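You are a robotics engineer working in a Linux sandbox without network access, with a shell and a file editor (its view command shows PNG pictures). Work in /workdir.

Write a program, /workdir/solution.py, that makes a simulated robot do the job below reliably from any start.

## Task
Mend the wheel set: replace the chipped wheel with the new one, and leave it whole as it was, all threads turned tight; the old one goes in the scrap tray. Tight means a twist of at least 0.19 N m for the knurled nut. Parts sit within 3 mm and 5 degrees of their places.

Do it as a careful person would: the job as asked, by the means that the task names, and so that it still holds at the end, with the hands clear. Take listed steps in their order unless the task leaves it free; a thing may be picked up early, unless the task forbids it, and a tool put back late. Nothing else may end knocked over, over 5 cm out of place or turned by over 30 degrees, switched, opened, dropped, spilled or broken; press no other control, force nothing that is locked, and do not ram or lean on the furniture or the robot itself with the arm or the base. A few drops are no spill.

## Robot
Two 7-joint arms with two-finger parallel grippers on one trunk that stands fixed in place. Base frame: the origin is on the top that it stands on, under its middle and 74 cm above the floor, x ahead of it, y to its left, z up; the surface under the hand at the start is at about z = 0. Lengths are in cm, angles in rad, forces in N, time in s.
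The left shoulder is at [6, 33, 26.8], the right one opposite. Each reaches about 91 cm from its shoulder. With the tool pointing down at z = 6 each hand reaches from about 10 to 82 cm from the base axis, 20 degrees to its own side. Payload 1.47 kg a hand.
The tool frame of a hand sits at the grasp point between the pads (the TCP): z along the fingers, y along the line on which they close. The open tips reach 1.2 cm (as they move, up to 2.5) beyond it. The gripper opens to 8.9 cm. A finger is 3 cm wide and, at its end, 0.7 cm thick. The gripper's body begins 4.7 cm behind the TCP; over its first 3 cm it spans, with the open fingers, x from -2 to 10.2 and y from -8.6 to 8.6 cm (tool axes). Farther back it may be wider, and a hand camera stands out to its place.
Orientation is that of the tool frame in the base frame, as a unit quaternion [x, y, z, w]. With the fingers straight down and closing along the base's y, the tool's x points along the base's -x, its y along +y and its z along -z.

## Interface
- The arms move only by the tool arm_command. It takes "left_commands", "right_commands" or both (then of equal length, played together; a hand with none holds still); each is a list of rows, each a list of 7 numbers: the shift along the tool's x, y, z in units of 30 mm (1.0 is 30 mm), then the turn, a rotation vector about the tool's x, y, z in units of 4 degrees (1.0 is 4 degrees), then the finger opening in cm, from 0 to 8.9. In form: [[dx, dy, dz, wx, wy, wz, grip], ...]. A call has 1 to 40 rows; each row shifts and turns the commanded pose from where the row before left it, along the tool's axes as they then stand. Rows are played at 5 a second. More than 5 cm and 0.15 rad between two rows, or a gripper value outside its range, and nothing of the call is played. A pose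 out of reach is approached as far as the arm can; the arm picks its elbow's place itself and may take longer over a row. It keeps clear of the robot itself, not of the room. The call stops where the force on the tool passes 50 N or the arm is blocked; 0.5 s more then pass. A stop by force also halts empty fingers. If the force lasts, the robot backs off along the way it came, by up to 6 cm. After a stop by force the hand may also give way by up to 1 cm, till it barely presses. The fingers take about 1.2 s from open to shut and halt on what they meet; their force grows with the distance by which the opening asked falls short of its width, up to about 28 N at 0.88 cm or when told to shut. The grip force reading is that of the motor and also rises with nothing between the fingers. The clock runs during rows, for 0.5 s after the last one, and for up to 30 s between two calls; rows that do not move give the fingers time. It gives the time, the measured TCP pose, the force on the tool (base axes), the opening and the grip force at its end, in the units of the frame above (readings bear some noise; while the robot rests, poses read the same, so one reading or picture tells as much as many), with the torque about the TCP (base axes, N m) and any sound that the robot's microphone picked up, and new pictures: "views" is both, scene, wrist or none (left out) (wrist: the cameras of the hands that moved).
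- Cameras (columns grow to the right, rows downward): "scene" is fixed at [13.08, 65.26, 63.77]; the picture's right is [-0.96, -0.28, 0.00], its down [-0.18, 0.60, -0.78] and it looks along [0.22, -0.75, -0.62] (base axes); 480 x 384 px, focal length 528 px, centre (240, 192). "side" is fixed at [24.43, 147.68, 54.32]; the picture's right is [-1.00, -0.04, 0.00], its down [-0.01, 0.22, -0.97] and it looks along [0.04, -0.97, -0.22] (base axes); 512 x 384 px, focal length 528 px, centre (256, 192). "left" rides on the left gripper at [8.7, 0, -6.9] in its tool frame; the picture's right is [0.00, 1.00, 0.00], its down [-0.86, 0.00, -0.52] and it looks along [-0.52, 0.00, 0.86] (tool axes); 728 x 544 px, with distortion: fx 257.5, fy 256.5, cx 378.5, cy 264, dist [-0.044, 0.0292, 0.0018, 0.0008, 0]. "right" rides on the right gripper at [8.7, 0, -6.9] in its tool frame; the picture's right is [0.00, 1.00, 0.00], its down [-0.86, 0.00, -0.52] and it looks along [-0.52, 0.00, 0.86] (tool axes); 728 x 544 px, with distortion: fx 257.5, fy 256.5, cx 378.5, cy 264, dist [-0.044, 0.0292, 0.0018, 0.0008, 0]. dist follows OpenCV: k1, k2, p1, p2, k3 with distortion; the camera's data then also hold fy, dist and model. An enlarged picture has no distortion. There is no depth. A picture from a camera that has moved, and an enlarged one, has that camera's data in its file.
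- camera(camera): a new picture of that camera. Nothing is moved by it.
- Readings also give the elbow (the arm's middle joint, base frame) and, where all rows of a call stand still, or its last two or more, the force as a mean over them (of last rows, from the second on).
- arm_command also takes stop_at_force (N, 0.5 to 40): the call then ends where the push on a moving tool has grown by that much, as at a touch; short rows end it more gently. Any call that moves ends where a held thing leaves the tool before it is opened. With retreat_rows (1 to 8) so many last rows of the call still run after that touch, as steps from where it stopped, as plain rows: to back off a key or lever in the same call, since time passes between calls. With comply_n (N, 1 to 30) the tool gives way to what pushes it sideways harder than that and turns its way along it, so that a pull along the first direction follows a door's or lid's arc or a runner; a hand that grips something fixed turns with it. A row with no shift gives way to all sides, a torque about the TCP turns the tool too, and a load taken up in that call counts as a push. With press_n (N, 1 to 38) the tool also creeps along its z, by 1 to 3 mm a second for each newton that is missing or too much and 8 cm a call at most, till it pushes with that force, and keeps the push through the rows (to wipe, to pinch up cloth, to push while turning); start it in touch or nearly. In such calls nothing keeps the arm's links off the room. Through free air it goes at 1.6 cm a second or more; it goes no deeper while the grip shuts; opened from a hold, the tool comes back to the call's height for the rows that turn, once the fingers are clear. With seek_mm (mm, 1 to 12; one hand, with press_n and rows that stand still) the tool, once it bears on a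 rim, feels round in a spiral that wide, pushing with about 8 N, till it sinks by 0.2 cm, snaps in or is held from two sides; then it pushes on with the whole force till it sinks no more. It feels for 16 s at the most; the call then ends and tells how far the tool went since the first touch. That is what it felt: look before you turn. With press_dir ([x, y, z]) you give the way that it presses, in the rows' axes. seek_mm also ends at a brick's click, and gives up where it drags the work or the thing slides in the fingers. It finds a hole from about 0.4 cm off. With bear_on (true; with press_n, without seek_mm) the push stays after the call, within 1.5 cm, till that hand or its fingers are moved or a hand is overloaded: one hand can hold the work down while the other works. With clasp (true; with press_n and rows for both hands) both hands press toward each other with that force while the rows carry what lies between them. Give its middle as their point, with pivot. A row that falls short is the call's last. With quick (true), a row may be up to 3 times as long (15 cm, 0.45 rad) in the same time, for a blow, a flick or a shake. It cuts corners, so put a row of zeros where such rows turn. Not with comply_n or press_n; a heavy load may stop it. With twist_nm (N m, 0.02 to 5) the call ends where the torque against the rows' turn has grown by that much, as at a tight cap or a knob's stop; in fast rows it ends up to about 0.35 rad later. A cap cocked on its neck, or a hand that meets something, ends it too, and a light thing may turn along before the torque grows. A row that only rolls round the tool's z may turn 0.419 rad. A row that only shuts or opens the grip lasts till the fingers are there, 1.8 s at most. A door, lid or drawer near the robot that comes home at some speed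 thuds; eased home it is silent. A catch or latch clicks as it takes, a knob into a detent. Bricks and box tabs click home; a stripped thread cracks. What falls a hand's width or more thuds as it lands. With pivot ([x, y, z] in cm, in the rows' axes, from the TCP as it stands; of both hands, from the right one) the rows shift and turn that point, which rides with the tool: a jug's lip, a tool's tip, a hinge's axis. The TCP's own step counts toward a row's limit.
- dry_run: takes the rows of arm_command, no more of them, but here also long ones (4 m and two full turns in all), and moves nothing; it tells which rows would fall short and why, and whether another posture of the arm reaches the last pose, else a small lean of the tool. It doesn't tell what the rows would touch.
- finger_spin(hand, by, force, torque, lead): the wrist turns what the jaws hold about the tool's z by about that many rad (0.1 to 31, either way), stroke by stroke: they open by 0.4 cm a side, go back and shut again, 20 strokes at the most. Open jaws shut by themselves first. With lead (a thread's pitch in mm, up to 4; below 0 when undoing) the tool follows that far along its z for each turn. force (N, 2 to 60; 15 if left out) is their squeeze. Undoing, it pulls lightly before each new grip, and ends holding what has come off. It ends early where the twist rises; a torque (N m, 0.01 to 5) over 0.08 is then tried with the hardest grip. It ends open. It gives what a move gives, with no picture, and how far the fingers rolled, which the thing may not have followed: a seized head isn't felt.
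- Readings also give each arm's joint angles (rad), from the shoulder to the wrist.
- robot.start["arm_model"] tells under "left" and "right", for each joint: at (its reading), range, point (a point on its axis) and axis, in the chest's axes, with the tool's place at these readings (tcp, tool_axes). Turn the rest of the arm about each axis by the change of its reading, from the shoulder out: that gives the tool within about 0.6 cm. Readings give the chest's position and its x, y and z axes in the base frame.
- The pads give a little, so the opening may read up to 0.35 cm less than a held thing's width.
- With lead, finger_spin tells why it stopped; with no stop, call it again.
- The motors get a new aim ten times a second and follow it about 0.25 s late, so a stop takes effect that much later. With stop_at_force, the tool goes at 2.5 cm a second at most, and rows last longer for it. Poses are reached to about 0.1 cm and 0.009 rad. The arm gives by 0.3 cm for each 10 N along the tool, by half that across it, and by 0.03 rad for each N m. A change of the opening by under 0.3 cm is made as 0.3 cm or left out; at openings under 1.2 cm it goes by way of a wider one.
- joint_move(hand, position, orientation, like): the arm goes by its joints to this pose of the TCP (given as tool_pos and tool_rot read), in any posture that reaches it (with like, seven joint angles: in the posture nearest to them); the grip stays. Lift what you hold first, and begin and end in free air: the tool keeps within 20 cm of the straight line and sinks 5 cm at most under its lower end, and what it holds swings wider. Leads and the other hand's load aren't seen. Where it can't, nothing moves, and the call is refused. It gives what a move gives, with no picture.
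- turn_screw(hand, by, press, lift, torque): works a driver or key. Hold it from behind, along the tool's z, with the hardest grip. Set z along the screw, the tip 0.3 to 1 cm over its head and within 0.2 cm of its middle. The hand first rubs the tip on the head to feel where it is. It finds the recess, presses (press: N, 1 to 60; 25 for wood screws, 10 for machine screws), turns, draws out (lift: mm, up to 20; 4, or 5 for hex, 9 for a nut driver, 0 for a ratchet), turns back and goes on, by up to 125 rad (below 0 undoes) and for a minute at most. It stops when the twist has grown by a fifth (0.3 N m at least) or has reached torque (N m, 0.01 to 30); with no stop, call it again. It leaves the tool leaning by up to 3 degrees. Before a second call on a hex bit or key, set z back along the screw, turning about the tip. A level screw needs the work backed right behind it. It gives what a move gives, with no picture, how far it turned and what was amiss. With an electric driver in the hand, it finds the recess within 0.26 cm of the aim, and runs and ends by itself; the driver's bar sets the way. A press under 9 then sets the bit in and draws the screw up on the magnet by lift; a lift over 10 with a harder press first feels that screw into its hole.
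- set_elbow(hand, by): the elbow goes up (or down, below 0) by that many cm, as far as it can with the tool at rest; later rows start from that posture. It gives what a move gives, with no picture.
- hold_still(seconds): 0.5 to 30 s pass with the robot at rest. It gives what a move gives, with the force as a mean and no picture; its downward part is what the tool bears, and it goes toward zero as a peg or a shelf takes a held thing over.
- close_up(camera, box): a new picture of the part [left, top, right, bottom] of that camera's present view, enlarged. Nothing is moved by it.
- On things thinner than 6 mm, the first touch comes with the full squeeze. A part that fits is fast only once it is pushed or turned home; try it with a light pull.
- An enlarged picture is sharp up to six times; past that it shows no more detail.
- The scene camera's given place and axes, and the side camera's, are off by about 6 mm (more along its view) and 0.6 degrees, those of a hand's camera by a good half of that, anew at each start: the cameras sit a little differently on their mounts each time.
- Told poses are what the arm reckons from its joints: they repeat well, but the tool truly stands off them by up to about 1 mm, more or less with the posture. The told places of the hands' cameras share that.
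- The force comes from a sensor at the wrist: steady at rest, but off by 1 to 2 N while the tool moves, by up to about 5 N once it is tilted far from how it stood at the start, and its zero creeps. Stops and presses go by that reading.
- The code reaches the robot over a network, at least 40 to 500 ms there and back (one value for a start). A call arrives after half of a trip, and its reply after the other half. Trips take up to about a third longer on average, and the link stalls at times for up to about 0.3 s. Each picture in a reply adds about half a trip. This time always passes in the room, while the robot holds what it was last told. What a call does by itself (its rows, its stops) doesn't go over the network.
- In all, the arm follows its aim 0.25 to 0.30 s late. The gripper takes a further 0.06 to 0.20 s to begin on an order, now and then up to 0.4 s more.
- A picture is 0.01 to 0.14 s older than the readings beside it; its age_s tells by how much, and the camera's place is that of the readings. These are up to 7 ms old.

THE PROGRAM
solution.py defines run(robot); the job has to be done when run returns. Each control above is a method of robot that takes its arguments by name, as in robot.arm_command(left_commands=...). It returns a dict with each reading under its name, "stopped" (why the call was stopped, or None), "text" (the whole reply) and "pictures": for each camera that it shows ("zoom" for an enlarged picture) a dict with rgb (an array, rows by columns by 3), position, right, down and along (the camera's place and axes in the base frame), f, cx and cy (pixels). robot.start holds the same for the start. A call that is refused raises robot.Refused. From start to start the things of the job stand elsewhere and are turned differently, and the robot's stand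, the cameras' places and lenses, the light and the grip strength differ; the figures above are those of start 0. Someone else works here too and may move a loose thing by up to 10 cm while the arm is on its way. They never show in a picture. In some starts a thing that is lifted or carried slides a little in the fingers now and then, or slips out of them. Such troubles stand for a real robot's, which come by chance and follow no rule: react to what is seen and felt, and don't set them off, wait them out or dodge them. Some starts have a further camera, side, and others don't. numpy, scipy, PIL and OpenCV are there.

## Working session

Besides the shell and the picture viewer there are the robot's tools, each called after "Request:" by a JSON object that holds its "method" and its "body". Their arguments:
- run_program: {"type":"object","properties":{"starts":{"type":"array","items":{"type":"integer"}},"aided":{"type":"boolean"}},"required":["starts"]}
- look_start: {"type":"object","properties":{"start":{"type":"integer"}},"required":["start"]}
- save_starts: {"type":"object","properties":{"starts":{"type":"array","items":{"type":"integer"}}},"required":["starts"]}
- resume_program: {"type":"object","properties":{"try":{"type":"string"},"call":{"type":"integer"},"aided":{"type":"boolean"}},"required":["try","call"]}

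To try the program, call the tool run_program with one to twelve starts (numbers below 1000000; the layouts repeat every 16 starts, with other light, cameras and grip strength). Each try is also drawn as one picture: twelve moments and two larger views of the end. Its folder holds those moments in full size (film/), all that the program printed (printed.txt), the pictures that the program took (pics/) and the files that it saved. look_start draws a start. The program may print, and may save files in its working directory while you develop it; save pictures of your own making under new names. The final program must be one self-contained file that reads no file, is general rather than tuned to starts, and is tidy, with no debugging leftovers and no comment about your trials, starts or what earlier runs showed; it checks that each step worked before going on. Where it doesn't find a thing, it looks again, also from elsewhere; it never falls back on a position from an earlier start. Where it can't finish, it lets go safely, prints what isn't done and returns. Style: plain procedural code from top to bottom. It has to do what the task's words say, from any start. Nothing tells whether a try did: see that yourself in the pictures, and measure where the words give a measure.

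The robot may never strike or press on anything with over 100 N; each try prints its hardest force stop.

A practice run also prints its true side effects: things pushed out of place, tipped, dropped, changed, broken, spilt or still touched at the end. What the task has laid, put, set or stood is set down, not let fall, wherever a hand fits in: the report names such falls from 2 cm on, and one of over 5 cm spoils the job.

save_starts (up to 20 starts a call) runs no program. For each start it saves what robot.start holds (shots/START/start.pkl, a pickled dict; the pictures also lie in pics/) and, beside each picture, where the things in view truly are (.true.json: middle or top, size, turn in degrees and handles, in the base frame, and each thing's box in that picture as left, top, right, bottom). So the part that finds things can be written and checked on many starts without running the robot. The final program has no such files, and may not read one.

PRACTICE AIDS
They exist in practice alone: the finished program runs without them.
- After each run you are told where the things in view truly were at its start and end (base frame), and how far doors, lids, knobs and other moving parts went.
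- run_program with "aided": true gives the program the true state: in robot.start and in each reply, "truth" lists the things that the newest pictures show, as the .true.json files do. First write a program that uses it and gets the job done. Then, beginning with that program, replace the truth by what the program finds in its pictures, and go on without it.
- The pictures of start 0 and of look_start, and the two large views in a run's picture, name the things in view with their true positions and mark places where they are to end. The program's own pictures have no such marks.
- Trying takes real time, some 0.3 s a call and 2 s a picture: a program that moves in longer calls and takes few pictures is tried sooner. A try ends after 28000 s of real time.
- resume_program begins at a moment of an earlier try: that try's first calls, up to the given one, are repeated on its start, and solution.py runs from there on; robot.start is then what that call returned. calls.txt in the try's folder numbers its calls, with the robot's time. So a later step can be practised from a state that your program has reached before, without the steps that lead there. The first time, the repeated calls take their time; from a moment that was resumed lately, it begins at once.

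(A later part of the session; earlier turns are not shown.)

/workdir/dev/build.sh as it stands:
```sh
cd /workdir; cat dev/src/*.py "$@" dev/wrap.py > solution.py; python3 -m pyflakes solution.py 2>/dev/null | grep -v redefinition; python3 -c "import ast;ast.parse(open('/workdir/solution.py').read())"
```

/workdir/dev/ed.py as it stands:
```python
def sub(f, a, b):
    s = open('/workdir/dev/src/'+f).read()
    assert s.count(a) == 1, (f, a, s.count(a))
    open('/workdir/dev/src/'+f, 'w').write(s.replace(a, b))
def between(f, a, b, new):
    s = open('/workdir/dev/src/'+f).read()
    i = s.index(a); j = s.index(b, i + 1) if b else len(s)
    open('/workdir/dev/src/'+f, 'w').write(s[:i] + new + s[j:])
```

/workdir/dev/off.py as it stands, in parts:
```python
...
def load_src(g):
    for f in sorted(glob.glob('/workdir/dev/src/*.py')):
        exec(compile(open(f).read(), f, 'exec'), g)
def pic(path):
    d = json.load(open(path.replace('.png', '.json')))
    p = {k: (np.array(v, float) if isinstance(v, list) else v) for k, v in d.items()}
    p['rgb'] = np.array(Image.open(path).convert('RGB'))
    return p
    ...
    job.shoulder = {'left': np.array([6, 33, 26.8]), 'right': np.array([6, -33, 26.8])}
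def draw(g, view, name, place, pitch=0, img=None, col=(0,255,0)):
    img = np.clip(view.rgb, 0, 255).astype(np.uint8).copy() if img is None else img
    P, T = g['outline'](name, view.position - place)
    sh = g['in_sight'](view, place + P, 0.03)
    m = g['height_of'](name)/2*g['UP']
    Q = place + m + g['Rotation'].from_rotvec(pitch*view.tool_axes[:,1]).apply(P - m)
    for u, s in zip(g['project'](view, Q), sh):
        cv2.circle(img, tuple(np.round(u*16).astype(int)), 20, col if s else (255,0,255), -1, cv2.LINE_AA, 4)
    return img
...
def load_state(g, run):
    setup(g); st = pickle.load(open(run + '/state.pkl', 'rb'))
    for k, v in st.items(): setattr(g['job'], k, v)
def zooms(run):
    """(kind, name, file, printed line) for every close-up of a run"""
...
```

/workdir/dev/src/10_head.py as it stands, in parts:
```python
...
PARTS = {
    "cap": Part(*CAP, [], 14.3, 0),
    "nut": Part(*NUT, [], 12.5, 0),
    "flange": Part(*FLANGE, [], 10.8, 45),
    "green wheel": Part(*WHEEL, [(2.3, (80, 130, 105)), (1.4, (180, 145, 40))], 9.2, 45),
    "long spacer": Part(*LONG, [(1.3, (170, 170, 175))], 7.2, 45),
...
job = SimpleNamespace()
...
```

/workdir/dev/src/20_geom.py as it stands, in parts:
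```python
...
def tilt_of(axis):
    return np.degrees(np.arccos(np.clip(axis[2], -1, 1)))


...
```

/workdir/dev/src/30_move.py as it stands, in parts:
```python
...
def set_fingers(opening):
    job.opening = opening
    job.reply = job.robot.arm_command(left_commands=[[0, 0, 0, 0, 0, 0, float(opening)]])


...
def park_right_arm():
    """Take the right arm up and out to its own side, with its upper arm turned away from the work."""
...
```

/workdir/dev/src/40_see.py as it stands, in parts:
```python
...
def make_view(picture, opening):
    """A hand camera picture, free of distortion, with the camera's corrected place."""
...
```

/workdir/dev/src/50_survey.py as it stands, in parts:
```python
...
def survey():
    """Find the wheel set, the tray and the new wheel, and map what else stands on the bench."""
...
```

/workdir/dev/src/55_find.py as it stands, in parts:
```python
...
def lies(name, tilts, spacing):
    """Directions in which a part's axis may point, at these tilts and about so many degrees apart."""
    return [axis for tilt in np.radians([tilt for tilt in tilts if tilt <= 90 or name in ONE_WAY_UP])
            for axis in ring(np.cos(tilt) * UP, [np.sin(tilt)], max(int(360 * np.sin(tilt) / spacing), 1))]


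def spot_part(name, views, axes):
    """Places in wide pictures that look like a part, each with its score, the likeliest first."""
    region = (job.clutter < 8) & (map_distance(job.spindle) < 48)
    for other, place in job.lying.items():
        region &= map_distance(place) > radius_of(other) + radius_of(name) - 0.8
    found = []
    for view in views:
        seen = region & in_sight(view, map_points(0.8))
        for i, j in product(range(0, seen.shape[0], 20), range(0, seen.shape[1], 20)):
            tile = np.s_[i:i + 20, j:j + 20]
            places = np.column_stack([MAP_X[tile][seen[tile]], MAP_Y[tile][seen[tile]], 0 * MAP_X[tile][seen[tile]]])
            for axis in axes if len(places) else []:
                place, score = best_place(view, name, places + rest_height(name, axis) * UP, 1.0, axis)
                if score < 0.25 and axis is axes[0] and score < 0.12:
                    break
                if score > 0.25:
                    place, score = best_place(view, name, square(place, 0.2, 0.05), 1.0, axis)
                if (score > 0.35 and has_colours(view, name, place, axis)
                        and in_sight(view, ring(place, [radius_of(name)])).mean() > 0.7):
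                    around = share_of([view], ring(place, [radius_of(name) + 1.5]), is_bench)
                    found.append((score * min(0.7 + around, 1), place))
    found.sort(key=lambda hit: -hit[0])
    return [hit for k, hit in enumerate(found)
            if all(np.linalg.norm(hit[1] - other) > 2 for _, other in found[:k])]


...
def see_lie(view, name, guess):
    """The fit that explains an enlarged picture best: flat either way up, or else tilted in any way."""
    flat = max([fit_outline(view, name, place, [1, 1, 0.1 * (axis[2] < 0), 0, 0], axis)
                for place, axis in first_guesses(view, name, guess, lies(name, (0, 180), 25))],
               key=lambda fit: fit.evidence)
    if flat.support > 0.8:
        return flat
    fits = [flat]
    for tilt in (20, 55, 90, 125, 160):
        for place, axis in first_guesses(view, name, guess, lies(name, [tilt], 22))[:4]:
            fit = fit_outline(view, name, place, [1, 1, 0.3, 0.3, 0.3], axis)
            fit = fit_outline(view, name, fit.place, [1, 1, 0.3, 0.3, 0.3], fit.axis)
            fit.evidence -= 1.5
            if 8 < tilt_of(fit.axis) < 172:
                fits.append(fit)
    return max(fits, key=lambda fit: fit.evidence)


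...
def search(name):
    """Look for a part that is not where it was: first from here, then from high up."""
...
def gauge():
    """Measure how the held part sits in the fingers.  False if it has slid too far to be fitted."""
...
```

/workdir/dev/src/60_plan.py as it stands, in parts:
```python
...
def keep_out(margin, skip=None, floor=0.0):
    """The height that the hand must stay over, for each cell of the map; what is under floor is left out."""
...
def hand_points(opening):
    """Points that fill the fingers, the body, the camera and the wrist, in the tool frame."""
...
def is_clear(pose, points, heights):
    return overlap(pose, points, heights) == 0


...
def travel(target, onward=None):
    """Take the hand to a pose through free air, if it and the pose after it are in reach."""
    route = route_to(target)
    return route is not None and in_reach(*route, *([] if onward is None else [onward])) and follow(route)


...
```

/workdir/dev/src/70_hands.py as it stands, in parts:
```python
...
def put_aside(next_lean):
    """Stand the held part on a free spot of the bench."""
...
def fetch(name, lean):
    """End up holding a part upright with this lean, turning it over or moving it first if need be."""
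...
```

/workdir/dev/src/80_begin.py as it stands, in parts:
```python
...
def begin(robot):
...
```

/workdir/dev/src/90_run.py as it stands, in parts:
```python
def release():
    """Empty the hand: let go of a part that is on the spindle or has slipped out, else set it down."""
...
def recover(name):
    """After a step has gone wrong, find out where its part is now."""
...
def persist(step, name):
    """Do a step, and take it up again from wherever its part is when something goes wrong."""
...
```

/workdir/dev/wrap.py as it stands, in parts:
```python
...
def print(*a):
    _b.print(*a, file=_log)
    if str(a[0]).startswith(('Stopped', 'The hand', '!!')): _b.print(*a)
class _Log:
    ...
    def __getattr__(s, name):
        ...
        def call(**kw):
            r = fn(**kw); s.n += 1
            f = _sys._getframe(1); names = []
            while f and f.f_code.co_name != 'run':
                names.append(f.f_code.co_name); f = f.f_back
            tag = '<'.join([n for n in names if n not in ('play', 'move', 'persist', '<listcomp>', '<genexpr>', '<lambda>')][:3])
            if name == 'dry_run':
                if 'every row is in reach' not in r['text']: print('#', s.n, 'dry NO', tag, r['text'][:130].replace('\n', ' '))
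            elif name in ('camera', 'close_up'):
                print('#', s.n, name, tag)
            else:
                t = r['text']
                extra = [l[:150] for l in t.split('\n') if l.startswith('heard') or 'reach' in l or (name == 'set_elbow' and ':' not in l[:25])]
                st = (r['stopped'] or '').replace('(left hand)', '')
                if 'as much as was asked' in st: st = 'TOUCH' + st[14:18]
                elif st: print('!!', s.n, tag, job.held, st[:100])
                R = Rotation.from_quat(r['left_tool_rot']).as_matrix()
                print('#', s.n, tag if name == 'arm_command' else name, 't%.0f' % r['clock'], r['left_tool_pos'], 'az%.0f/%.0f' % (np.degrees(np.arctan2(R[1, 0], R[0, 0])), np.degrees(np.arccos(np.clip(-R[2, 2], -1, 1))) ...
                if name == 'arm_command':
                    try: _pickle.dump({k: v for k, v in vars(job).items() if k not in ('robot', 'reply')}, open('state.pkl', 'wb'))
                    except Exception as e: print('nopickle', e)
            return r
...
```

```bash
cd /workdir/dev; cat > t12.py <<'E'
import sys, time, re; sys.path.insert(0,'/workdir/dev')
from off import *
load_src(globals())
for run in sys.argv[1:]:
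  load_state(globals(),run); print(run, job.spindle)
  for kind,name,f,line,o,l in zooms(run):
    v=make_view(pic(f),o)
    if kind=='inspect':
        g=np.array(re.search(r'\[([^]]*)\]',line).group(1).split(),float)
        t=time.time(); fit=see_lie(v,name,g)
        old=float(re.search(r'support (\S+)',line).group(1))
        if tilt_of(fit.axis)>1 or fit.support<0.85 or abs(fit.support-old)>0.1 or np.linalg.norm(fit.place-g)>0.06:
            print('inspect %-14s'%name,f[-12:],fit.place-g,'tilt %.0f sup %.2f (old %.2f) ev %.1f  %.1fs'%(tilt_of(fit.axis),fit.support,old,fit.evidence,time.time()-t))
E
python3 t12.py ../runs/018_start{49,53,55,59,60,62}
cat > t13.py <<'E'
import sys, time, re; sys.path.insert(0,'/workdir/dev')
from off import *
load_src(globals())
load_state(globals(),'../runs/018_start59'); job.lying={}; job.axis={}
v=make_view(pic('../runs/018_start59/pics/107_left.png'),5.24)
for name in ('nut','cap','flange','long spacer','short spacer','new wheel','green wheel'):
    t=time.time(); r=spot_part(name,[v],lies(name,(0,180,90),40)); print(name,'%.1fs'%(time.time()-t),[(round(s,2),p) for s,p in r[:4]],len(r))
E
python3 t13.py
```

```text
../runs/018_start49 [ 20.989 -20.011   0.   ]
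inspect long spacer    158_zoom.png [-0.002 -0.001  0.   ] tilt 0 sup 0.77 (old 0.71) ev 10.2  1.5s
inspect white wheel    174_zoom.png [-0.002 -0.004  0.   ] tilt 0 sup 0.81 (old 0.78) ev 17.8  0.1s
inspect long spacer    267_zoom.png [ 0.    -0.003  0.   ] tilt 0 sup 0.78 (old 0.70) ev 11.5  1.5s
../runs/018_start53 [ 15.963 -14.998   0.   ]
inspect nut            109_zoom.png [ 0.003 -0.01  -0.   ] tilt 0 sup 0.81 (old 0.87) ev 12.5  0.1s
inspect flange         307_zoom.png [ 1.392 -0.245  0.809] tilt 123 sup 0.01 (old 0.01) ev -11.5  2.7s
inspect nut            328_zoom.png [ 0.    -0.006 -0.   ] tilt 0 sup 0.84 (old 0.87) ev 15.0  0.1s
../runs/018_start55 [ 20.953 -10.012   0.   ]
inspect nut            114_zoom.png [ 0.006  0.001 -0.   ] tilt 0 sup 0.78 (old 0.81) ev 11.0  2.5s
inspect chipped wheel  217_zoom.png [-0.     0.002 -0.   ] tilt 0 sup 0.84 (old 0.81) ev 23.0  0.1s
inspect nut            331_zoom.png [ 0.971 -0.035  0.867] tilt 53 sup 0.11 (old 0.06) ev -11.0  2.9s
inspect nut            335_zoom.png [ 0.002 -0.003 -0.   ] tilt 0 sup 0.80 (old 0.81) ev 13.5  2.7s
../runs/018_start59 [21.034 -9.974  0.   ]
inspect green wheel    150_zoom.png [0.112 0.068 0.087] tilt 11 sup 0.78 (old 0.76) ev 17.0  1.3s
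inspect white wheel    189_zoom.png [-0.005 -0.005  0.   ] tilt 0 sup 0.81 (old 0.79) ev 18.5  0.1s
inspect chipped wheel  227_zoom.png [-0.004 -0.001  0.   ] tilt 0 sup 0.82 (old 0.80) ev 18.5  0.1s
inspect new wheel      232_zoom.png [-0.058  0.095  0.095] tilt 10 sup 0.85 (old 0.77) ev 21.8  1.3s
inspect white wheel    266_zoom.png [-0.015 -0.098  0.173] tilt 8 sup 0.88 (old 0.71) ev 25.5  1.7s
inspect green wheel    303_zoom.png [-0.003  0.004  0.   ] tilt 0 sup 0.82 (old 0.78) ev 19.2  0.1s
inspect nut            341_zoom.png [0.255 0.151 0.044] tilt 180 sup 0.80 (old 0.60) ev 16.5  2.7s
../runs/018_start60 [20.984 -9.966  0.   ]
inspect long spacer    157_zoom.png [0.065 0.108 0.327] tilt 9 sup 0.92 (old 0.68) ev 14.2  1.1s
inspect white wheel    245_zoom.png [-0.004  0.003  0.   ] tilt 0 sup 0.84 (old 0.82) ev 21.2  0.1s
inspect long spacer    265_zoom.png [0.061 0.116 0.304] tilt 9 sup 0.92 (old 0.71) ev 15.2  1.5s
inspect nut            320_zoom.png [-0.268  0.464  1.109] tilt 120 sup 0.17 (old 0.04) ev -8.5  2.7s
inspect nut            325_zoom.png [-0.002 -0.005 -0.   ] tilt 0 sup 0.83 (old 0.89) ev 12.8  0.1s
../runs/018_start62 [ 21.02  -15.019   0.   ]
inspect nut            109_zoom.png [-0.005  0.002 -0.   ] tilt 0 sup 0.80 (old 0.89) ev 9.5  0.1s
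inspect green wheel    141_zoom.png [ 0.001 -0.     0.   ] tilt 0 sup 0.79 (old 0.76) ev 16.8  1.3s
inspect white wheel    172_zoom.png [-0.041 -0.091  0.125] tilt 9 sup 0.90 (old 0.76) ev 26.8  1.4s
inspect short spacer   188_zoom.png [ 0.003 -0.001  0.   ] tilt 0 sup 0.78 (old 0.77) ev 11.2  1.6s
inspect chipped wheel  207_zoom.png [-0.002  0.003  0.   ] tilt 0 sup 0.84 (old 0.81) ev 21.2  0.1s
inspect new wheel      211_zoom.png [0.128 0.032 0.034] tilt 11 sup 0.82 (old 0.72) ev 18.8  1.3s
inspect short spacer   229_zoom.png [-0.004  0.002  0.   ] tilt 0 sup 0.77 (old 0.78) ev 10.0  1.4s
inspect white wheel    246_zoom.png [-0.039 -0.089  0.134] tilt 9 sup 0.89 (old 0.73) ev 24.0  1.3s
inspect green wheel    283_zoom.png [-0.045  0.102  0.091] tilt 9 sup 0.86 (old 0.76) ev 22.8  1.4s
nut 8.4s [(np.float64(0.72), array([ 22.2 , -24.45,   0.  ])), (np.float64(0.7), array([  7.95, -19.45,   0.  ])), (np.float64(0.47), array([-0.8 ,  5.95,  1.  ])), (np.float64(0.47), array([ 30.15, -14.5 ,   0.  ]))] 23
cap 6.9s [(np.float64(0.68), array([ 30.2, -14.5,   0. ]))] 1
flange 8.4s [(np.float64(0.69), array([ 22.2 , -24.45,   0.  ])), (np.float64(0.62), array([  7.8 , -19.55,   0.  ])), (np.float64(0.44), array([ 30.15, -14.5 ,   0.  ])), (np.float64(0.42), array([ 19.8, -13.1,   0. ]))] 16
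long spacer 6.5s [(np.float64(0.62), array([ 22.2, -24.2,   0. ])), (np.float64(0.59), array([  8.25, -19.25,   0.  ])), (np.float64(0.48), array([17. , -7.5,  0.6])), (np.float64(0.47), array([ 22.75, -13.25,   0.6 ]))] 19
short spacer 6.5s [(np.float64(0.52), array([  8. , -19.4,   1. ])), (np.float64(0.52), array([18.05, -7.45,  1.  ])), (np.float64(0.49), array([-1.05,  6.35,  1.  ])), (np.float64(0.48), array([16.35,  5.15,  1.  ]))] 22
new wheel 7.4s [(np.float64(0.78), array([ 22.15, -24.5 ,   0.  ])), (np.float64(0.51), array([18.4 , -7.15,  2.  ])), (np.float64(0.44), array([ 22.1 , -24.45,   2.  ])), (np.float64(0.43), array([  7.95, -19.5 ,   0.  ]))] 16
green wheel 8.1s [(np.float64(0.51), array([18.4 , -7.15,  2.  ])), (np.float64(0.44), array([ 22.1 , -24.45,   2.  ])), (np.float64(0.42), array([-10.2 , -30.15,   2.  ])), (np.float64(0.42), array([-13.7, -30.9,   2. ]))] 14
```

```bash
cd /workdir/dev; python3 - <<'E'
from ed import *
sub('55_find.py', 'if 8 < tilt_of(fit.axis) < 172:', 'if 18 < tilt_of(fit.axis) < 162:')
sub('55_find.py', 'for tilt in (20, 55, 90, 125, 160):', 'for tilt in (28, 60, 90, 122, 152):')
sub('55_find.py', 'if score < 0.25 and axis is axes[0] and score < 0.12:', 'if score < 0.12 and axis is axes[0]:')
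s=open('wrap.py').read()
s=s.replace('''                print('#', s.n, name, tag)
''','''                print('#', s.n, name, tag)
                for th in r.get('truth') or []:
                    if name == 'close_up' and getattr(job, 'watch', '?') in th['name']: print('   TRUE', th['name'], th.get('centre'), 'tilt', th.get('tilt'), 'yaw', th.get('yaw'), th.get('foot_top_z'))
''')
open('wrap.py','w').write(s)
s=open('off.py').read()
s=s.replace("m = re.match(r'\\s+(inspect|gauge) ([a-z ]+?) (\\[|shift)', L[i+1])\n            if m: out.append((m.group(1), m.group(2), fs[k], L[i+1], o, l))",
"j = i + 1 + L[i+1].startswith('   TRUE')\n            m = re.match(r'\\s+(inspect|gauge|onspindle) ([a-z ]+?) (\\[|shift)', L[j])\n            if m: out.append((m.group(1), m.group(2), fs[k], L[j], o, l + (L[i+1] if j > i + 1 else '')))")
s=s.replace('''def draw(g, view, name, place, pitch=0, img=None, col=(0,255,0)):''','''def draw(g, view, name, place, axis=np.array([0,0,1.]), img=None, col=(0,255,0)):''')
s=s.replace('''    P, T = g['outline'](name, view.position - place)
    sh = g['in_sight'](view, place + P, 0.03)
    m = g['height_of'](name)/2*g['UP']
    Q = place + m + g['Rotation'].from_rotvec(pitch*view.tool_axes[:,1]).apply(P - m)
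''','''    m = place + g['to_middle'](name)
    P, T = g['outline'](name, view.position - m, axis, 60)
    Q = m + P
    sh = g['edges_in_sight'](view, Q)
''')
open('off.py','w').write(s)
E
cat > exp4.py <<'E'
def run(robot):
    begin(robot)
    park_right_arm()
    survey()
    rng = np.random.default_rng(int(abs(robot.start["left_tool_pos"][0] * 1000 + robot.start["right_joint angles"][0] * 1000)))
    for name, count in (("cap", 3), ("nut", 3), ("flange", 3), ("green wheel", 2), ("long spacer", 2)):
        job.watch = name
        persist(take_off, name)
        for k in range(count):
            print("==", name, k)
            try:
                persist(lambda n: fetch(n, PARTS[n].lean), name) if name in job.lying else None
                for _ in range(30):
                    a, r = rng.uniform(-2.2, 0.3), rng.uniform(6, 12)
                    pose = np.array([*(job.spindle[:2] + r * np.array([np.cos(a), np.sin(a)])), rng.uniform(12, 19), rng.uniform(-170, -110), rng.choice([rng.uniform(60, 85), rng.uniform(-20, 0)]) if job.level else rng.uniform(40, 85)])
                    if is_clear(pose, hand_points(6), keep_out(1.5)) and travel(pose): break
                set_fingers(8.0)
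                recover(name)
                t0 = job.reply["clock"]
                print("!!", name, k, "fell", job.lying.get(name), "tilt %.0f" % tilt_of(job.axis[name]))
                fetch(name, PARTS[name].lean)
                print("!!   fetched in %.0f s" % (job.reply["clock"] - t0), gauge())
                put_aside(PARTS[name].lean)
            except Trouble as e:
                print("!! trouble", name, e)
                release()
                break
E
sh build.sh dev/exp4.py
```

```text
(no output)
```

Request:
{"method": "run_program", "body": {"starts": [0,1], "aided": true}}

```text
start 0: the program ran to its end; ended at 962 s after 539 calls; force stops 0; side effects: gw nut on the floor; picture: runs/019_start0/film.png
truly, at the start (base frame, cm): new wheel middle [11.8, -22.5, 0.8], turned 158.0 degrees; white wheel middle [21.0, -10.0, 6.4], turned -90.0 degrees; long spacer middle [21.0, -10.0, 8.2], turned -90.0 degrees; green wheel middle [21.0, -10.0, 10.0], turned -90.0 degrees; clamping flange middle [21.0, -10.0, 11.6], turned -90.0 degrees; knurled nut middle [21.0, -10.0, 13.3], turned -90.0 degrees; thread cap middle [21.0, -10.0, 15.2], turned -90.0 degrees; chipped wheel middle [21.0, -10.0, 3.6], turned -90.0 degrees; scrap tray top [22.0, 10.0, 0.4], turned -90.0 degrees; leaflet middle [55.9, -8.0, 13.3], turned -106.0 degrees; scrap tray middle [22.0, 10.0, 1.4], turned -90.0 degrees; dressing stick carton middle [53.0, -57.0, 3.0], turned -83.0 degrees
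truly, at the end (base frame, cm): 
!! cap 0 fell [44.08  0.52  0.37] tilt 86
!!   fetched in 37 s True
!! cap 1 fell [39.49  3.8   0.08] tilt 180
!!   fetched in 72 s True
!! cap 2 fell [ 27.29 -16.28  -0.  ] tilt 0
!!   fetched in 8 s True
!! nut 0 fell [56.88 16.49  0.86] tilt 65
!! trouble nut the hand cannot get at the nut
!! trouble flange the flange was not found
!! green wheel 0 fell [ 24.65 -27.4   -0.  ] tilt 0
!!   fetched in 10 s True
!! green wheel 1 fell [34.87 -2.52 -0.  ] tilt 0
!!   fetched in 11 s True
!! long spacer 0 fell [33.45 -5.61 -0.  ] tilt 0
!!   fetched in 11 s True
!! trouble long spacer the long spacer was not found

start 1: the program ran to its end; ended at 1266 s after 738 calls; force stops 0; side effects: gw green was dropped, not set down; gw flange was dropped, not set down; gw long was dropped, not set down; gw nut was dropped, not set down; picture: runs/019_start1/film.png
truly, at the start (base frame, cm): new wheel middle [32.7, -25.3, 0.8], turned 74.0 degrees; white wheel middle [21.0, -20.0, 6.4], turned -90.0 degrees; long spacer middle [21.0, -20.0, 8.2], turned -90.0 degrees; green wheel middle [21.0, -20.0, 10.0], turned -90.0 degrees; clamping flange middle [21.0, -20.0, 11.6], turned -90.0 degrees; knurled nut middle [21.0, -20.0, 13.3], turned -90.0 degrees; thread cap middle [21.0, -20.0, 15.2], turned -90.0 degrees; chipped wheel middle [21.0, -20.0, 3.6], turned -90.0 degrees; scrap tray top [22.0, 0.0, 0.4], turned -90.0 degrees; scrap tray middle [22.0, 0.0, 1.4], turned -90.0 degrees; leaflet middle [56.4, -25.5, 13.3], turned -108.0 degrees; dressing stick carton middle [53.0, -67.0, 3.0], turned -83.0 degrees
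truly, at the end (base frame, cm): new wheel middle [34.1, -25.0, 0.8], turned 72.0 degrees; white wheel middle [21.0, -20.0, 6.4], turned -90.0 degrees; long spacer middle [21.8, -34.8, 1.6], turned 167.0 degrees; green wheel middle [17.4, -34.1, 0.8], turned 82.0 degrees; clamping flange middle [26.4, -28.5, 0.8], turned -86.0 degrees; knurled nut middle [31.0, -28.7, 0.8], turned -62.0 degrees; thread cap middle [15.8, -28.0, 0.9], turned -63.0 degrees; chipped wheel middle [21.0, -20.0, 3.6], turned -90.0 degrees; scrap tray top [22.0, 0.0, 0.4], turned -90.0 degrees; leaflet middle [56.4, -25.5, 13.3], turned -108.0 degrees; scrap tray middle [22.0, 0.0, 1.4], turned -90.0 degrees
!! cap 0 fell [ 39.02 -16.16   0.09] tilt 180
!!   fetched in 58 s True
!! cap 1 fell [ 18.32 -30.98  -0.  ] tilt 0
!! trouble cap the hand cannot get at the cap
!! nut 0 fell [28.82  1.73  0.89] tilt 65
!! trouble nut the nut was not found
!! flange 0 fell [ 26.97 -18.9    0.35] tilt 150
!!   fetched in 140 s True
!! flange 1 fell [ 15.85 -18.13  -0.01] tilt 180
!! trouble flange the hand cannot get at the flange
!! 545 lift_off<take_off green wheel stopped in row 15 : the held thing left the tool; the commanded pose is now the measured one
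!! trouble green wheel the green wheel was not found
!! long spacer 0 fell [ 28.15 -24.     0.  ] tilt 0
!!   fetched in 12 s True
!! trouble long spacer the long spacer was not found
```

```bash
cd /workdir; for r in 019_start0 019_start1; do echo $r; grep -n "^==\|^!!\|TRUE\|inspect \|spotted\|trouble" runs/$r/log.txt | grep -v "^[0-9]*:# " | sed 's/np.float64//g; s/array//g; s/  */ /g' | awk '/TRUE/{t=$0; next} /inspect/{sub(/^[0-9]*: TRUE [a-z ]*/,"",t); print $0, "|", t; t=""; next} {print}' | cut -c1-200 | head -${N:-75}; done
```

```text
019_start0
44: inspect cap [30.08 -8.49 0. ] axis [ 0. -0. 1.] ev 9.8 support 0.98 True | [30.1, -8.5, 0.9] tilt 0 yaw -49.0 [0.0, 1.7]
45:== cap 0
49: inspect cap [30.08 -8.48 0. ] axis [ 0. -0. 1.] ev 10.0 support 0.99 True | [30.1, -8.5, 0.9] tilt 0 yaw -49.0 [0.0, 1.7]
60: spotted [((0.43), ([ 43.05, -52.6 , 0.21]))]
63: spotted [((0.5), ([44.1, 0.6, 0. ])), ((0.48), ([ 42.4 , -49.75, 0.21])), ((0.43), ([ 43.05, -52.6 , 0.21])), ((0.3), ([44.9 , 29.9 , 0.21]))]
67: inspect cap [44.08 0.52 0.37] axis [-0.66 -0.74 0.07] ev 4.2 support 0.73 True | [44.1, 0.7, 1.0] tilt 90 yaw 136.0 [-0.2, 2.1]
68:!! cap 0 fell [44.08 0.52 0.37] tilt 86
72: inspect cap [44.14 0.75 0.21] axis [-0.7 -0.72 0.01] ev 7.5 support 0.96 True | [44.1, 0.7, 1.0] tilt 90 yaw 136.0 [-0.2, 2.1]
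85: inspect cap [ 31.83 -12.78 0. ] axis [-0. -0. 1.] ev 9.2 support 0.96 True | [31.8, -12.8, 0.9] tilt 0 yaw -111.0 [0.0, 1.7]
90: inspect cap [ 31.78 -12.74 0. ] axis [ 0. -0. 1.] ev 9.5 support 0.98 True | [31.8, -12.8, 0.9] tilt 0 yaw -111.0 [0.0, 1.7]
98:!! fetched in 37 s True
109: inspect cap [30.13 -8.62 0. ] axis [ 0. -0. 1.] ev 10.2 support 0.99 True | [30.1, -8.6, 0.9] tilt 0 yaw -80.0 [0.0, 1.7]
110:== cap 1
114: inspect cap [30.12 -8.63 0. ] axis [ 0. -0. 1.] ev 9.5 support 0.98 True | [30.1, -8.6, 0.9] tilt 0 yaw -80.0 [0.0, 1.7]
125: spotted [((0.44), ([ 42.6 , -50.2 , 0.21])), ((0.32), ([ 46.4 , -19.95, 0. ]))]
128: spotted [((0.66), ([39.55, 3.65, 0. ])), ((0.47), ([ 42.3 , -49.75, 0.21])), ((0.44), ([ 42.6 , -50.2 , 0.21])), ((0.35), ([44.8 , 29.85, 0.21]))]
133: inspect cap [39.49 3.8 0.08] axis [-0. 0. -1.] ev 10.8 support 0.81 True | [39.5, 3.7, 0.9] tilt 180 yaw 172.0 [0.0, 1.7]
134:!! cap 1 fell [39.49 3.8 0.08] tilt 180
139: inspect cap [39.5 3.85 0.08] axis [-0. 0. -1.] ev 9.2 support 0.85 True | [39.5, 3.7, 0.9] tilt 180 yaw 172.0 [0.0, 1.7]
152: inspect cap [ 30.83 -12.56 0.12] axis [0.11 0.99 0.03] ev 6.0 support 0.84 True | [30.8, -12.7, 1.0] tilt 90 yaw 174.0 [-0.2, 2.1]
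157: inspect cap [ 30.75 -12.69 0.05] axis [-0.11 -0.99 -0.01] ev 8.0 support 0.85 True | [30.8, -12.7, 1.0] tilt 90 yaw 174.0 [-0.2, 2.1]
161: inspect cap [ 30.82 -12.52 0.15] axis [-0.11 -0.99 0.01] ev 7.5 support 0.92 True | [30.8, -12.7, 1.0] tilt 90 yaw 174.0 [-0.2, 2.1]
174: inspect cap [ 31.48 -12.74 0. ] axis [-0. -0. 1.] ev 7.5 support 0.93 True | [31.5, -12.8, 0.9] tilt 0 yaw -106.0 [0.0, 1.7]
179: inspect cap [ 31.46 -12.74 -0. ] axis [ 0. -0. 1.] ev 9.8 support 0.97 True | [31.5, -12.8, 0.9] tilt 0 yaw -106.0 [0.0, 1.7]
187:!! fetched in 72 s True
199: inspect cap [30.07 -8.55 -0. ] axis [ 0. -0. 1.] ev 9.5 support 0.98 True | [30.1, -8.6, 0.9] tilt 0 yaw -74.0 [0.0, 1.7]
200:== cap 2
204: inspect cap [30.08 -8.55 -0. ] axis [ 0. -0. 1.] ev 10.0 support 0.99 True | [30.1, -8.6, 0.9] tilt 0 yaw -74.0 [0.0, 1.7]
215: spotted [((0.8), ([ 27.3, -16.3, 0. ])), ((0.43), ([ 42.9 , -52.7 , 0.21]))]
220: inspect cap [ 27.29 -16.28 -0. ] axis [ 0. -0. 1.] ev 10.2 support 0.98 True | [27.3, -16.3, 0.9] tilt 0 yaw -157.0 [0.0, 1.7]
221:!! cap 2 fell [ 27.29 -16.28 -0. ] tilt 0
225: inspect cap [ 27.27 -16.24 0. ] axis [ 0. -0. 1.] ev 9.8 support 0.98 True | [27.3, -16.3, 0.9] tilt 0 yaw -157.0 [0.0, 1.7]
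233:!! fetched in 8 s True
244: inspect cap [30.1 -8.62 -0. ] axis [ 0. -0. 1.] ev 10.8 support 1.00 True | [30.1, -8.6, 0.9] tilt 0 yaw -150.0 [0.0, 1.7]
293: inspect nut [ 29.99 -16.01 -0. ] axis [-0. 0. 1.] ev 15.2 support 0.89 True | [30.0, -16.0, 0.8] tilt 0 yaw 149.0 [0.0, 1.6]
294:== nut 0
299: inspect nut [ 30.01 -16.01 -0. ] axis [-0. 0. 1.] ev 15.0 support 0.86 True | [30.0, -16.0, 0.8] tilt 0 yaw 149.0 [0.0, 1.6]
310: spotted [((0.49), ([ 2.05, 12.15, 1. ])), ((0.48), ([ 11.05, -34.85, 1. ])), ((0.48), ([14.8, 11.1, 1. ])), ((0.42), ([ 3.35, -28.2 , 1. ]))]
314: spotted [((0.56), ([56.5, 15.4, 1. ])), ((0.54), ([11.5, 34.8, 1. ])), ((0.52), ([17.15, -7.5 , 1. ])), ((0.5), ([ 21.1, -15.9, 1. ]))]
318: inspect nut [56.88 16.49 0.86] axis [-0.62 0.66 0.43] ev -6.5 support 0.60 True | [-600.3, -732.7, -72.2] tilt 90 yaw -128.0 [-74.4, -69.9]
319:!! nut 0 fell [56.88 16.49 0.86] tilt 65
320:!! trouble nut the hand cannot get at the nut
343: inspect flange [ 30.04 -16.03 -0. ] axis [-0. 0. 1.] ev 30.8 support 1.00 True | [30.0, -16.0, 0.8] tilt 0 yaw -143.0 [0.0, 1.6]
344:== flange 0
349: inspect flange [ 30.04 -16.03 0. ] axis [-0. 0. 1.] ev 28.0 support 0.97 True | [30.0, -16.0, 0.8] tilt 0 yaw -143.0 [0.0, 1.6]
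360: spotted [((0.43), ([21.6, -4.4, 1.2])), ((0.4), ([ 43.5 , -22.05, 1.2 ])), ((0.37), ([ 17.1, -12.6, 1.2])), ((0.29), ([22.4 , -9.45, 1.2 ]))]
364: spotted [((0.48), ([29.3, 15.4, 1.2])), ((0.47), ([ 35.25, -10.1 , 0. ])), ((0.47), ([26.2 , -7.35, 1.2 ])), ((0.46), ([24.1 , 3.45, 1.2 ]))]
367: spotted [((0.53), ([29.2, 13.8, 1.2])), ((0.52), ([29.15, 8.05, 1.2 ])), ((0.48), ([29.3, 15.4, 1.2])), ((0.47), ([ 35.25, -10.1 , 0. ]))]
372: inspect flange [28.62 14.88 0.82] axis [ 0.84 -0. -0.55] ev -2.5 support 0.43 True | [34.8, -11.2, 1.6] tilt 121 yaw 34.0 [-0.9, 4.1]
376: inspect flange [29.09 6.53 1.29] axis [-0.88 0.01 0.47] ev -1.5 support 0.52 True | [34.8, -11.2, 1.6] tilt 121 yaw 34.0 [-0.9, 4.1]
380: spotted [((0.54), ([ 17.05, -12.1 , 1.2 ])), ((0.53), ([29.2, 13.8, 1.2])), ((0.53), ([16.3 , 5.85, 1.2 ])), ((0.52), ([29.15, 8.05, 1.2 ]))]
384: inspect flange [ 17.74 -11.66 2.54] axis [0.82 0.38 0.44] ev -5.5 support 0.31 True | [34.8, -11.2, 1.6] tilt 121 yaw 34.0 [-0.9, 4.1]
387: spotted [((0.55), ([ 6.45, -27.25, 1.2 ])), ((0.54), ([ 17.05, -12.1 , 1.2 ])), ((0.53), ([29.2, 13.8, 1.2])), ((0.53), ([16.3 , 5.85, 1.2 ]))]
391: inspect flange [15.3 5. 1.62] axis [-1. 0.01 -0.03] ev -10.0 support 0.26 True | [34.8, -11.2, 1.6] tilt 121 yaw 34.0 [-0.9, 4.1]
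396: inspect flange [28.52 15.08 0.74] axis [ 0.83 -0. -0.56] ev -0.8 support 0.48 True | [34.8, -11.2, 1.6] tilt 121 yaw 34.0 [-0.9, 4.1]
397:!! trouble flange the flange was not found
420: inspect green wheel [ 31.52 -15.98 -0. ] axis [0. 0. 1.] ev 34.8 support 0.99 True | [31.5, -16.0, 0.8] tilt 0 yaw -102.0 [0.0, 1.6]
421:== green wheel 0
426: inspect green wheel [ 31.49 -15.96 -0. ] axis [0. 0. 1.] ev 34.0 support 0.98 True | [31.5, -16.0, 0.8] tilt 0 yaw -102.0 [0.0, 1.6]
438: spotted [((0.71), ([ 24.6 , -27.35, 0. ])), ((0.67), ([ 9.95, -12.4 , 2. ])), ((0.53), ([ 5.15, -42.55, 2. ])), ((0.52), ([-10.2, -34.6, 2. ]))]
443: inspect green wheel [ 24.65 -27.4 -0. ] axis [-0. 0. 1.] ev 19.5 support 0.80 True | [24.7, -27.4, 0.8] tilt 180 yaw 81.0 [0.0, 1.6]
444:!! green wheel 0 fell [ 24.65 -27.4 -0. ] tilt 0
449: inspect green wheel [ 24.68 -27.4 -0. ] axis [0. 0. 1.] ev 34.0 support 0.99 True | [24.7, -27.4, 0.8] tilt 180 yaw 81.0 [0.0, 1.6]
457:!! fetched in 10 s True
468: inspect green wheel [ 31.52 -16. -0. ] axis [ 0. -0. 1.] ev 33.2 support 0.98 True | [31.5, -16.0, 4.1] tilt 180 yaw 91.0 [3.3, 4.9]
469:== green wheel 1
473: inspect green wheel [ 31.48 -15.98 -0. ] axis [0. 0. 1.] ev 34.2 support 0.98 True | 
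484: spotted [((0.72), ([34.8, -2.6, 0. ])), ((0.48), ([34.55, -2.9 , 2. ])), ((0.39), ([ 43.2, -21.9, 2. ])), ((0.38), ([26.1, -9.7, 2. ]))]
488: inspect green wheel [34.87 -2.52 -0. ] axis [-0. 0. 1.] ev 21.2 support 0.80 True | 
489:!! green wheel 1 fell [34.87 -2.52 -0. ] tilt 0
492: inspect green wheel [34.84 -2.54 -0. ] axis [0. 0. 1.] ev 35.0 support 0.99 True | 
500:!! fetched in 11 s True
519: inspect green wheel [ 27.03 -21.97 -0. ] axis [ 0. -0. 1.] ev 33.8 support 0.98 True | [27.0, -22.0, 4.1] tilt 179 yaw -5.0 [3.2, 4.9]
537: inspect long spacer [31.63 -2.44 0. ] axis [-0. -0. 1.] ev 14.0 support 0.88 True | 
538:== long spacer 0
019_start1
45: inspect cap [ 30.11 -15.58 -0. ] axis [ 0. -0. 1.] ev 9.2 support 0.97 True | [30.1, -15.6, 0.9] tilt 0 yaw -49.0 [0.0, 1.7]
46:== cap 0
50: inspect cap [ 30.1 -15.57 -0. ] axis [0. 0. 1.] ev 10.0 support 0.98 True | [30.1, -15.6, 0.9] tilt 0 yaw -49.0 [0.0, 1.7]
61: spotted []
64: spotted [((0.65), ([ 39.1 , -16.15, 0. ])), ((0.52), ([43.5 , 20. , 0.21]))]
69: inspect cap [ 39.02 -16.16 0.09] axis [-0. 0. -1.] ev 10.8 support 0.83 True | [39.0, -16.2, 0.9] tilt 180 yaw 4.0 [0.0, 1.7]
70:!! cap 0 fell [ 39.02 -16.16 0.09] tilt 180
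74: inspect cap [ 39.02 -16.11 0.09] axis [-0. 0. -1.] ev 12.2 support 0.87 True | [39.0, -16.2, 0.9] tilt 180 yaw 4.0 [0.0, 1.7]
87: inspect cap [ 34.7 -15.08 0.39] axis [-0.47 -0.74 0.47] ev 4.0 support 0.67 True | [34.6, -15.2, 1.0] tilt 90 yaw -32.0 [0.0, 1.9]
91: inspect cap [ 34.7 -15.08 0.18] axis [-0.53 -0.85 0.02] ev 6.5 support 0.90 True | [34.6, -15.2, 1.0] tilt 90 yaw -32.0 [0.0, 1.9]
95: inspect cap [ 34.72 -15.07 0.22] axis [-0.52 -0.85 0.02] ev 7.2 support 0.90 True | [34.6, -15.2, 1.0] tilt 90 yaw -32.0 [0.0, 1.9]
107: inspect cap [ 34.53 -15.36 0. ] axis [0. 0. 1.] ev 8.5 support 0.90 True | [34.5, -15.4, 0.9] tilt 0 yaw -24.0 [0.0, 1.7]
111: inspect cap [ 34.53 -15.38 0. ] axis [0. 0. 1.] ev 9.5 support 0.97 True | [34.5, -15.4, 0.9] tilt 0 yaw -24.0 [0.0, 1.7]
119:!! fetched in 58 s True
130: inspect cap [ 30.12 -15.59 -0. ] axis [0. 0. 1.] ev 9.5 support 0.97 True | [30.1, -15.6, 0.9] tilt 0 yaw 2.0 [0.0, 1.7]
131:== cap 1
135: inspect cap [ 30.1 -15.6 -0. ] axis [ 0. -0. 1.] ev 10.5 support 0.97 True | [30.1, -15.6, 0.9] tilt 0 yaw 2.0 [0.0, 1.7]
146: spotted [((0.72), ([ 18.2 , -30.95, 0. ]))]
157: inspect cap [ 18.32 -30.98 -0. ] axis [-0. 0. 1.] ev 9.0 support 0.91 True | [18.2, -31.0, 0.9] tilt 0 yaw -138.0 [0.0, 1.7]
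158:!! cap 1 fell [ 18.32 -30.98 -0. ] tilt 0
172:!! trouble cap the hand cannot get at the cap
224: inspect nut [ 30.1 -15.46 -0. ] axis [-0. 0. 1.] ev 18.8 support 0.95 True | [30.1, -15.5, 0.8] tilt 0 yaw 129.0 [0.0, 1.6]
225:== nut 0
229: inspect nut [ 30.11 -15.47 -0. ] axis [-0. 0. 1.] ev 17.8 support 0.94 True | [30.1, -15.5, 0.8] tilt 0 yaw 129.0 [0.0, 1.6]
240: spotted [((0.51), ([ 17.7, -12.9, 1. ])), ((0.49), ([ 9.05, -37.55, 1. ])), ((0.44), ([2.65, 6.35, 1. ])), ((0.44), ([14.7 , -7.55, 1. ]))]
245: inspect nut [ 18.61 -14.14 1.02] axis [ 0.1 -0.86 0.5 ] ev -2.8 support 0.53 True | [30.4, -28.4, 1.2] tilt 30 yaw -50.0 [-0.5, 3.0]
250: spotted [((0.58), ([ 11.45, -34.6 , 1. ])), ((0.52), ([28.7 , 0.45, 1. ])), ((0.52), ([-13. , -6.2, 1. ])), ((0.52), ([28.7, -2.2, 1. ]))]
254: inspect nut [28.82 1.73 0.89] axis [-0.9 -0.01 0.43] ev 0.8 support 0.71 True | [30.4, -28.4, 1.2] tilt 30 yaw -50.0 [-0.5, 3.0]
255:!! nut 0 fell [28.82 1.73 0.89] tilt 65
259: inspect nut [27.7 3.06 1.21] axis [-0.85 -0.19 -0.49] ev -3.2 support 0.45 True | [30.4, -28.4, 1.2] tilt 30 yaw -50.0 [-0.5, 3.0]
261: spotted [((0.35), ([ 50. , -20.8, 0. ]))]
264: spotted [((0.6), ([ 11.4 , -34.45, 1. ])), ((0.59), ([ 19.95, -29.6 , 1. ])), ((0.56), ([-13.2 , -6.15, 1. ])), ((0.53), ([28.7, -0.6, 1. ]))]
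269: inspect nut [ 21.43 -28.05 1.17] axis [ 0.12 -0.82 -0.55] ev -1.2 support 0.45 True | [30.4, -28.4, 1.2] tilt 30 yaw -50.0 [-0.5, 3.0]
272: spotted [((0.6), ([ 11.4 , -34.45, 1. ])), ((0.59), ([ 19.95, -29.6 , 1. ])), ((0.56), ([-13.2 , -6.15, 1. ])), ((0.54), ([ -0.95, -52. , 1. ]))]
275: spotted [((0.6), ([ 11.4 , -34.45, 1. ])), ((0.59), ([ 19.95, -29.6 , 1. ])), ((0.56), ([-13.2 , -6.15, 1. ])), ((0.54), ([ -0.95, -52. , 1. ]))]
278: spotted [((0.64), ([ 8.8 , -37.95, 1. ])), ((0.6), ([ 11.4 , -34.45, 1. ])), ((0.59), ([ 30.25, -28.9 , 0. ])), ((0.59), ([ 19.95, -29.6 , 1. ]))]
318: inspect nut [28.77 0.75 0.89] axis [-0.9 -0.01 0.44] ev 1.5 support 0.56 True | [30.4, -28.4, 1.2] tilt 30 yaw -50.0 [-0.5, 3.0]
322: inspect nut [27.89 0.79 1.12] axis [-0.84 -0.19 -0.51] ev -3.8 support 0.38 True | [30.4, -28.4, 1.2] tilt 30 yaw -50.0 [-0.5, 3.0]
324: spotted [((0.4), ([ 51. , -21.8, 0. ]))]
328: spotted [((0.57), ([ 11.4 , -34.55, 1. ])), ((0.54), ([-13.05, -6.25, 1. ])), ((0.52), ([28.65, -2.1 , 1. ])), ((0.51), ([28.65, 0.25, 1. ]))]
332: spotted [((0.57), ([ 11.4 , -34.55, 1. ])), ((0.56), ([ 16.35, -24.2 , 1. ])), ((0.54), ([-13.05, -6.25, 1. ])), ((0.53), ([ -0.35, -51.05, 1. ]))]
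337: inspect nut [ 18.37 -24.05 2.19] axis [-0.91 0.01 0.42] ev -6.8 support 0.49 True | [30.4, -28.4, 1.2] tilt 30 yaw -50.0 [-0.5, 3.0]
340: spotted [((0.57), ([ 11.4 , -34.55, 1. ])), ((0.56), ([ 16.35, -24.2 , 1. ])), ((0.55), ([ 11.05, -35.35, 1. ])), ((0.54), ([-13.05, -6.25, 1. ]))]
343: spotted [((0.65), ([ 8.4 , -38.15, 1. ])), ((0.58), ([ 6.3 , -27.65, 1. ])), ((0.57), ([ 11.4 , -34.55, 1. ])), ((0.56), ([ 16.35, -24.2 , 1. ]))]
382: inspect nut [28.56 -4.8 0.96] axis [-0.9 -0.02 0.44] ev 0.8 support 0.66 True | [30.4, -28.4, 1.2] tilt 30 yaw -50.0 [-0.5, 3.0]
386: inspect nut [28.89 -3.47 0.82] axis [1. 0. 0.03] ev -1.5 support 0.50 True | [30.4, -28.4, 1.2] tilt 30 yaw -50.0 [-0.5, 3.0]
388: spotted [((0.55), ([28.85, -3.8 , 1. ])), ((0.5), ([28.85, 5.95, 1. ])), ((0.46), ([ 24.9 , -18.25, 1. ])), ((0.45), ([21.45, -7.6 , 1. ]))]
392: inspect nut [28.94 -2.62 0.93] axis [-0.91 -0.01 0.41] ev -3.8 support 0.61 True | [30.4, -28.4, 1.2] tilt 30 yaw -50.0 [-0.5, 3.0]
396: inspect nut [29.83 -4.15 0.99] axis [-1. -0.02 0.02] ev -7.2 support 0.27 True | [30.4, -28.4, 1.2] tilt 30 yaw -50.0 [-0.5, 3.0]
398: spotted [((0.46), ([ 24.7 , -20.55, 1. ])), ((0.42), ([ 26.25, -22.45, 1. ])), ((0.39), ([ 18.6 , -22.45, 1. ])), ((0.37), ([ 24.6, -25.1, 1. ]))]
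401: spotted [((0.6), ([ 11.35, -34.45, 1. ])), ((0.53), ([28.6 , -0.65, 1. ])), ((0.53), ([-13.15, -6.15, 1. ])), ((0.52), ([19.95, 8.35, 1. ]))]
405: inspect nut [28.87 0.09 0.91] axis [-0.9 -0.04 0.44] ev -3.2 support 0.47 True | [30.4, -28.4, 1.2] tilt 30 yaw -50.0 [-0.5, 3.0]
409: spotted [((0.6), ([ 11.35, -34.45, 1. ])), ((0.54), ([ -0.25, -50.95, 1. ])), ((0.53), ([28.6 , -0.65, 1. ])), ((0.53), ([-13.15, -6.15, 1. ]))]
426: spotted [((0.6), ([ 11.35, -34.45, 1. ])), ((0.54), ([ -0.25, -50.95, 1. ])), ((0.54), ([ 11.15, -35.45, 1. ])), ((0.53), ([28.6 , -0.65, 1. ]))]
429: spotted [((0.65), ([ 8.35, -38.2 , 1. ])), ((0.6), ([ 11.35, -34.45, 1. ])), ((0.59), ([ 6.3 , -27.65, 1. ])), ((0.56), ([28.95, -1.75, 1. ]))]
469: inspect nut [28.74 -3.78 0.97] axis [-0.85 -0.01 0.52] ev -1.8 support 0.45 True | [30.4, -28.4, 1.2] tilt 30 yaw -50.0 [-0.5, 3.0]
470:!! trouble nut the nut was not found
491: inspect flange [ 30. -14.07 -0. ] axis [0. 0. 1.] ev 31.0 support 1.00 True | [30.0, -14.1, 0.8] tilt 0 yaw -139.0 [0.0, 1.6]
492:== flange 0
496: inspect flange [ 30. -14.03 -0. ] axis [ 0. -0. 1.] ev 31.8 support 1.00 True | [30.0, -14.1, 0.8] tilt 0 yaw -139.0 [0.0, 1.6]
508: spotted [((0.48), ([ 23.75, -13.7 , 0. ])), ((0.46), ([ 24.8, -11.7, 0. ])), ((0.42), ([ 30.6 , -28.55, 0. ])), ((0.29), ([ 47.15, -31.8 , 1.2 ]))]
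512: spotted [((0.62), ([ 20.1 , -29.15, 1.2 ])), ((0.54), ([ 27.35, -18. , 0. ])), ((0.53), ([ 19.7, -27.3, 0. ])), ((0.52), ([22.85, 8.3 , 1.2 ]))]
516: inspect flange [ 20.64 -27.51 0.73] axis [ 0.1 -0.84 -0.54] ev -4.8 support 0.30 True | [27.6, -18.7, 1.4] tilt 18 yaw -131.0 [-0.3, 3.0]
520: inspect flange [ 26.97 -18.9 0.35] axis [-0.49 -0.13 -0.86] ev 2.8 support 0.56 True | [27.6, -18.7, 1.4] tilt 18 yaw -131.0 [-0.3, 3.0]
521:!! flange 0 fell [ 26.97 -18.9 0.35] tilt 150
525: inspect flange [ 27.57 -18.66 0.83] axis [ 0.31 -0.01 0.95] ev 17.2 support 0.78 True | [27.6, -18.7, 1.4] tilt 18 yaw -131.0 [-0.3, 3.0]
529: inspect flange [ 29.4 -18.34 1.84] axis [ 0.38 -0.07 0.92] ev 1.5 support 0.57 True | [27.6, -18.7, 1.4] tilt 18 yaw -131.0 [-0.3, 3.0]
533: inspect flange [ 27.34 -18.6 1.12] axis [ 0.87 -0.1 0.48] ev 4.0 support 0.58 True | [27.6, -18.7, 1.4] tilt 18 yaw -131.0 [-0.3, 3.0]
537: inspect flange [ 27.6 -18.65 0.91] axis [ 0.31 -0.01 0.95] ev 17.5 support 0.75 True | [27.6, -18.7, 1.4] tilt 18 yaw -131.0 [-0.3, 3.0]
542: inspect flange [ 28.07 -18.63 1.05] axis [0.79 0.02 0.61] ev 1.8 support 0.59 True | [27.6, -18.7, 1.4] tilt 18 yaw -131.0 [-0.3, 3.0]
546: inspect flange [ 27.2 -18.69 1.25] axis [0.99 0.08 0.14] ev 1.0 support 0.51 True | [27.6, -18.7, 1.4] tilt 18 yaw -131.0 [-0.3, 3.0]
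548: spotted [((0.5), ([ -5.45, -60.1 , 1.2 ])), ((0.47), ([ -5.9 , -52.95, 1.2 ])), ((0.47), ([-11. , -13.3, 0. ])), ((0.41), ([ 28.2, -18.5, 0. ]))]
552: spotted [((0.54), ([ 27.35, -18. , 0. ])), ((0.51), ([28.6, -0.6, 1.2])), ((0.51), ([ 11.35, -34.6 , 1.2 ])), ((0.5), ([24.15, 8.3 , 1.2 ]))]
556: inspect flange [ 27.48 -18.8 0.84] axis [0.32 0.02 0.95] ev 12.2 support 0.74 True | [27.6, -18.7, 1.4] tilt 18 yaw -131.0 [-0.3, 3.0]
560: inspect flange [ 27.56 -18.63 0.81] axis [ 0.31 -0.01 0.95] ev 19.0 support 0.79 True | [27.6, -18.7, 1.4] tilt 18 yaw -131.0 [-0.3, 3.0]
```

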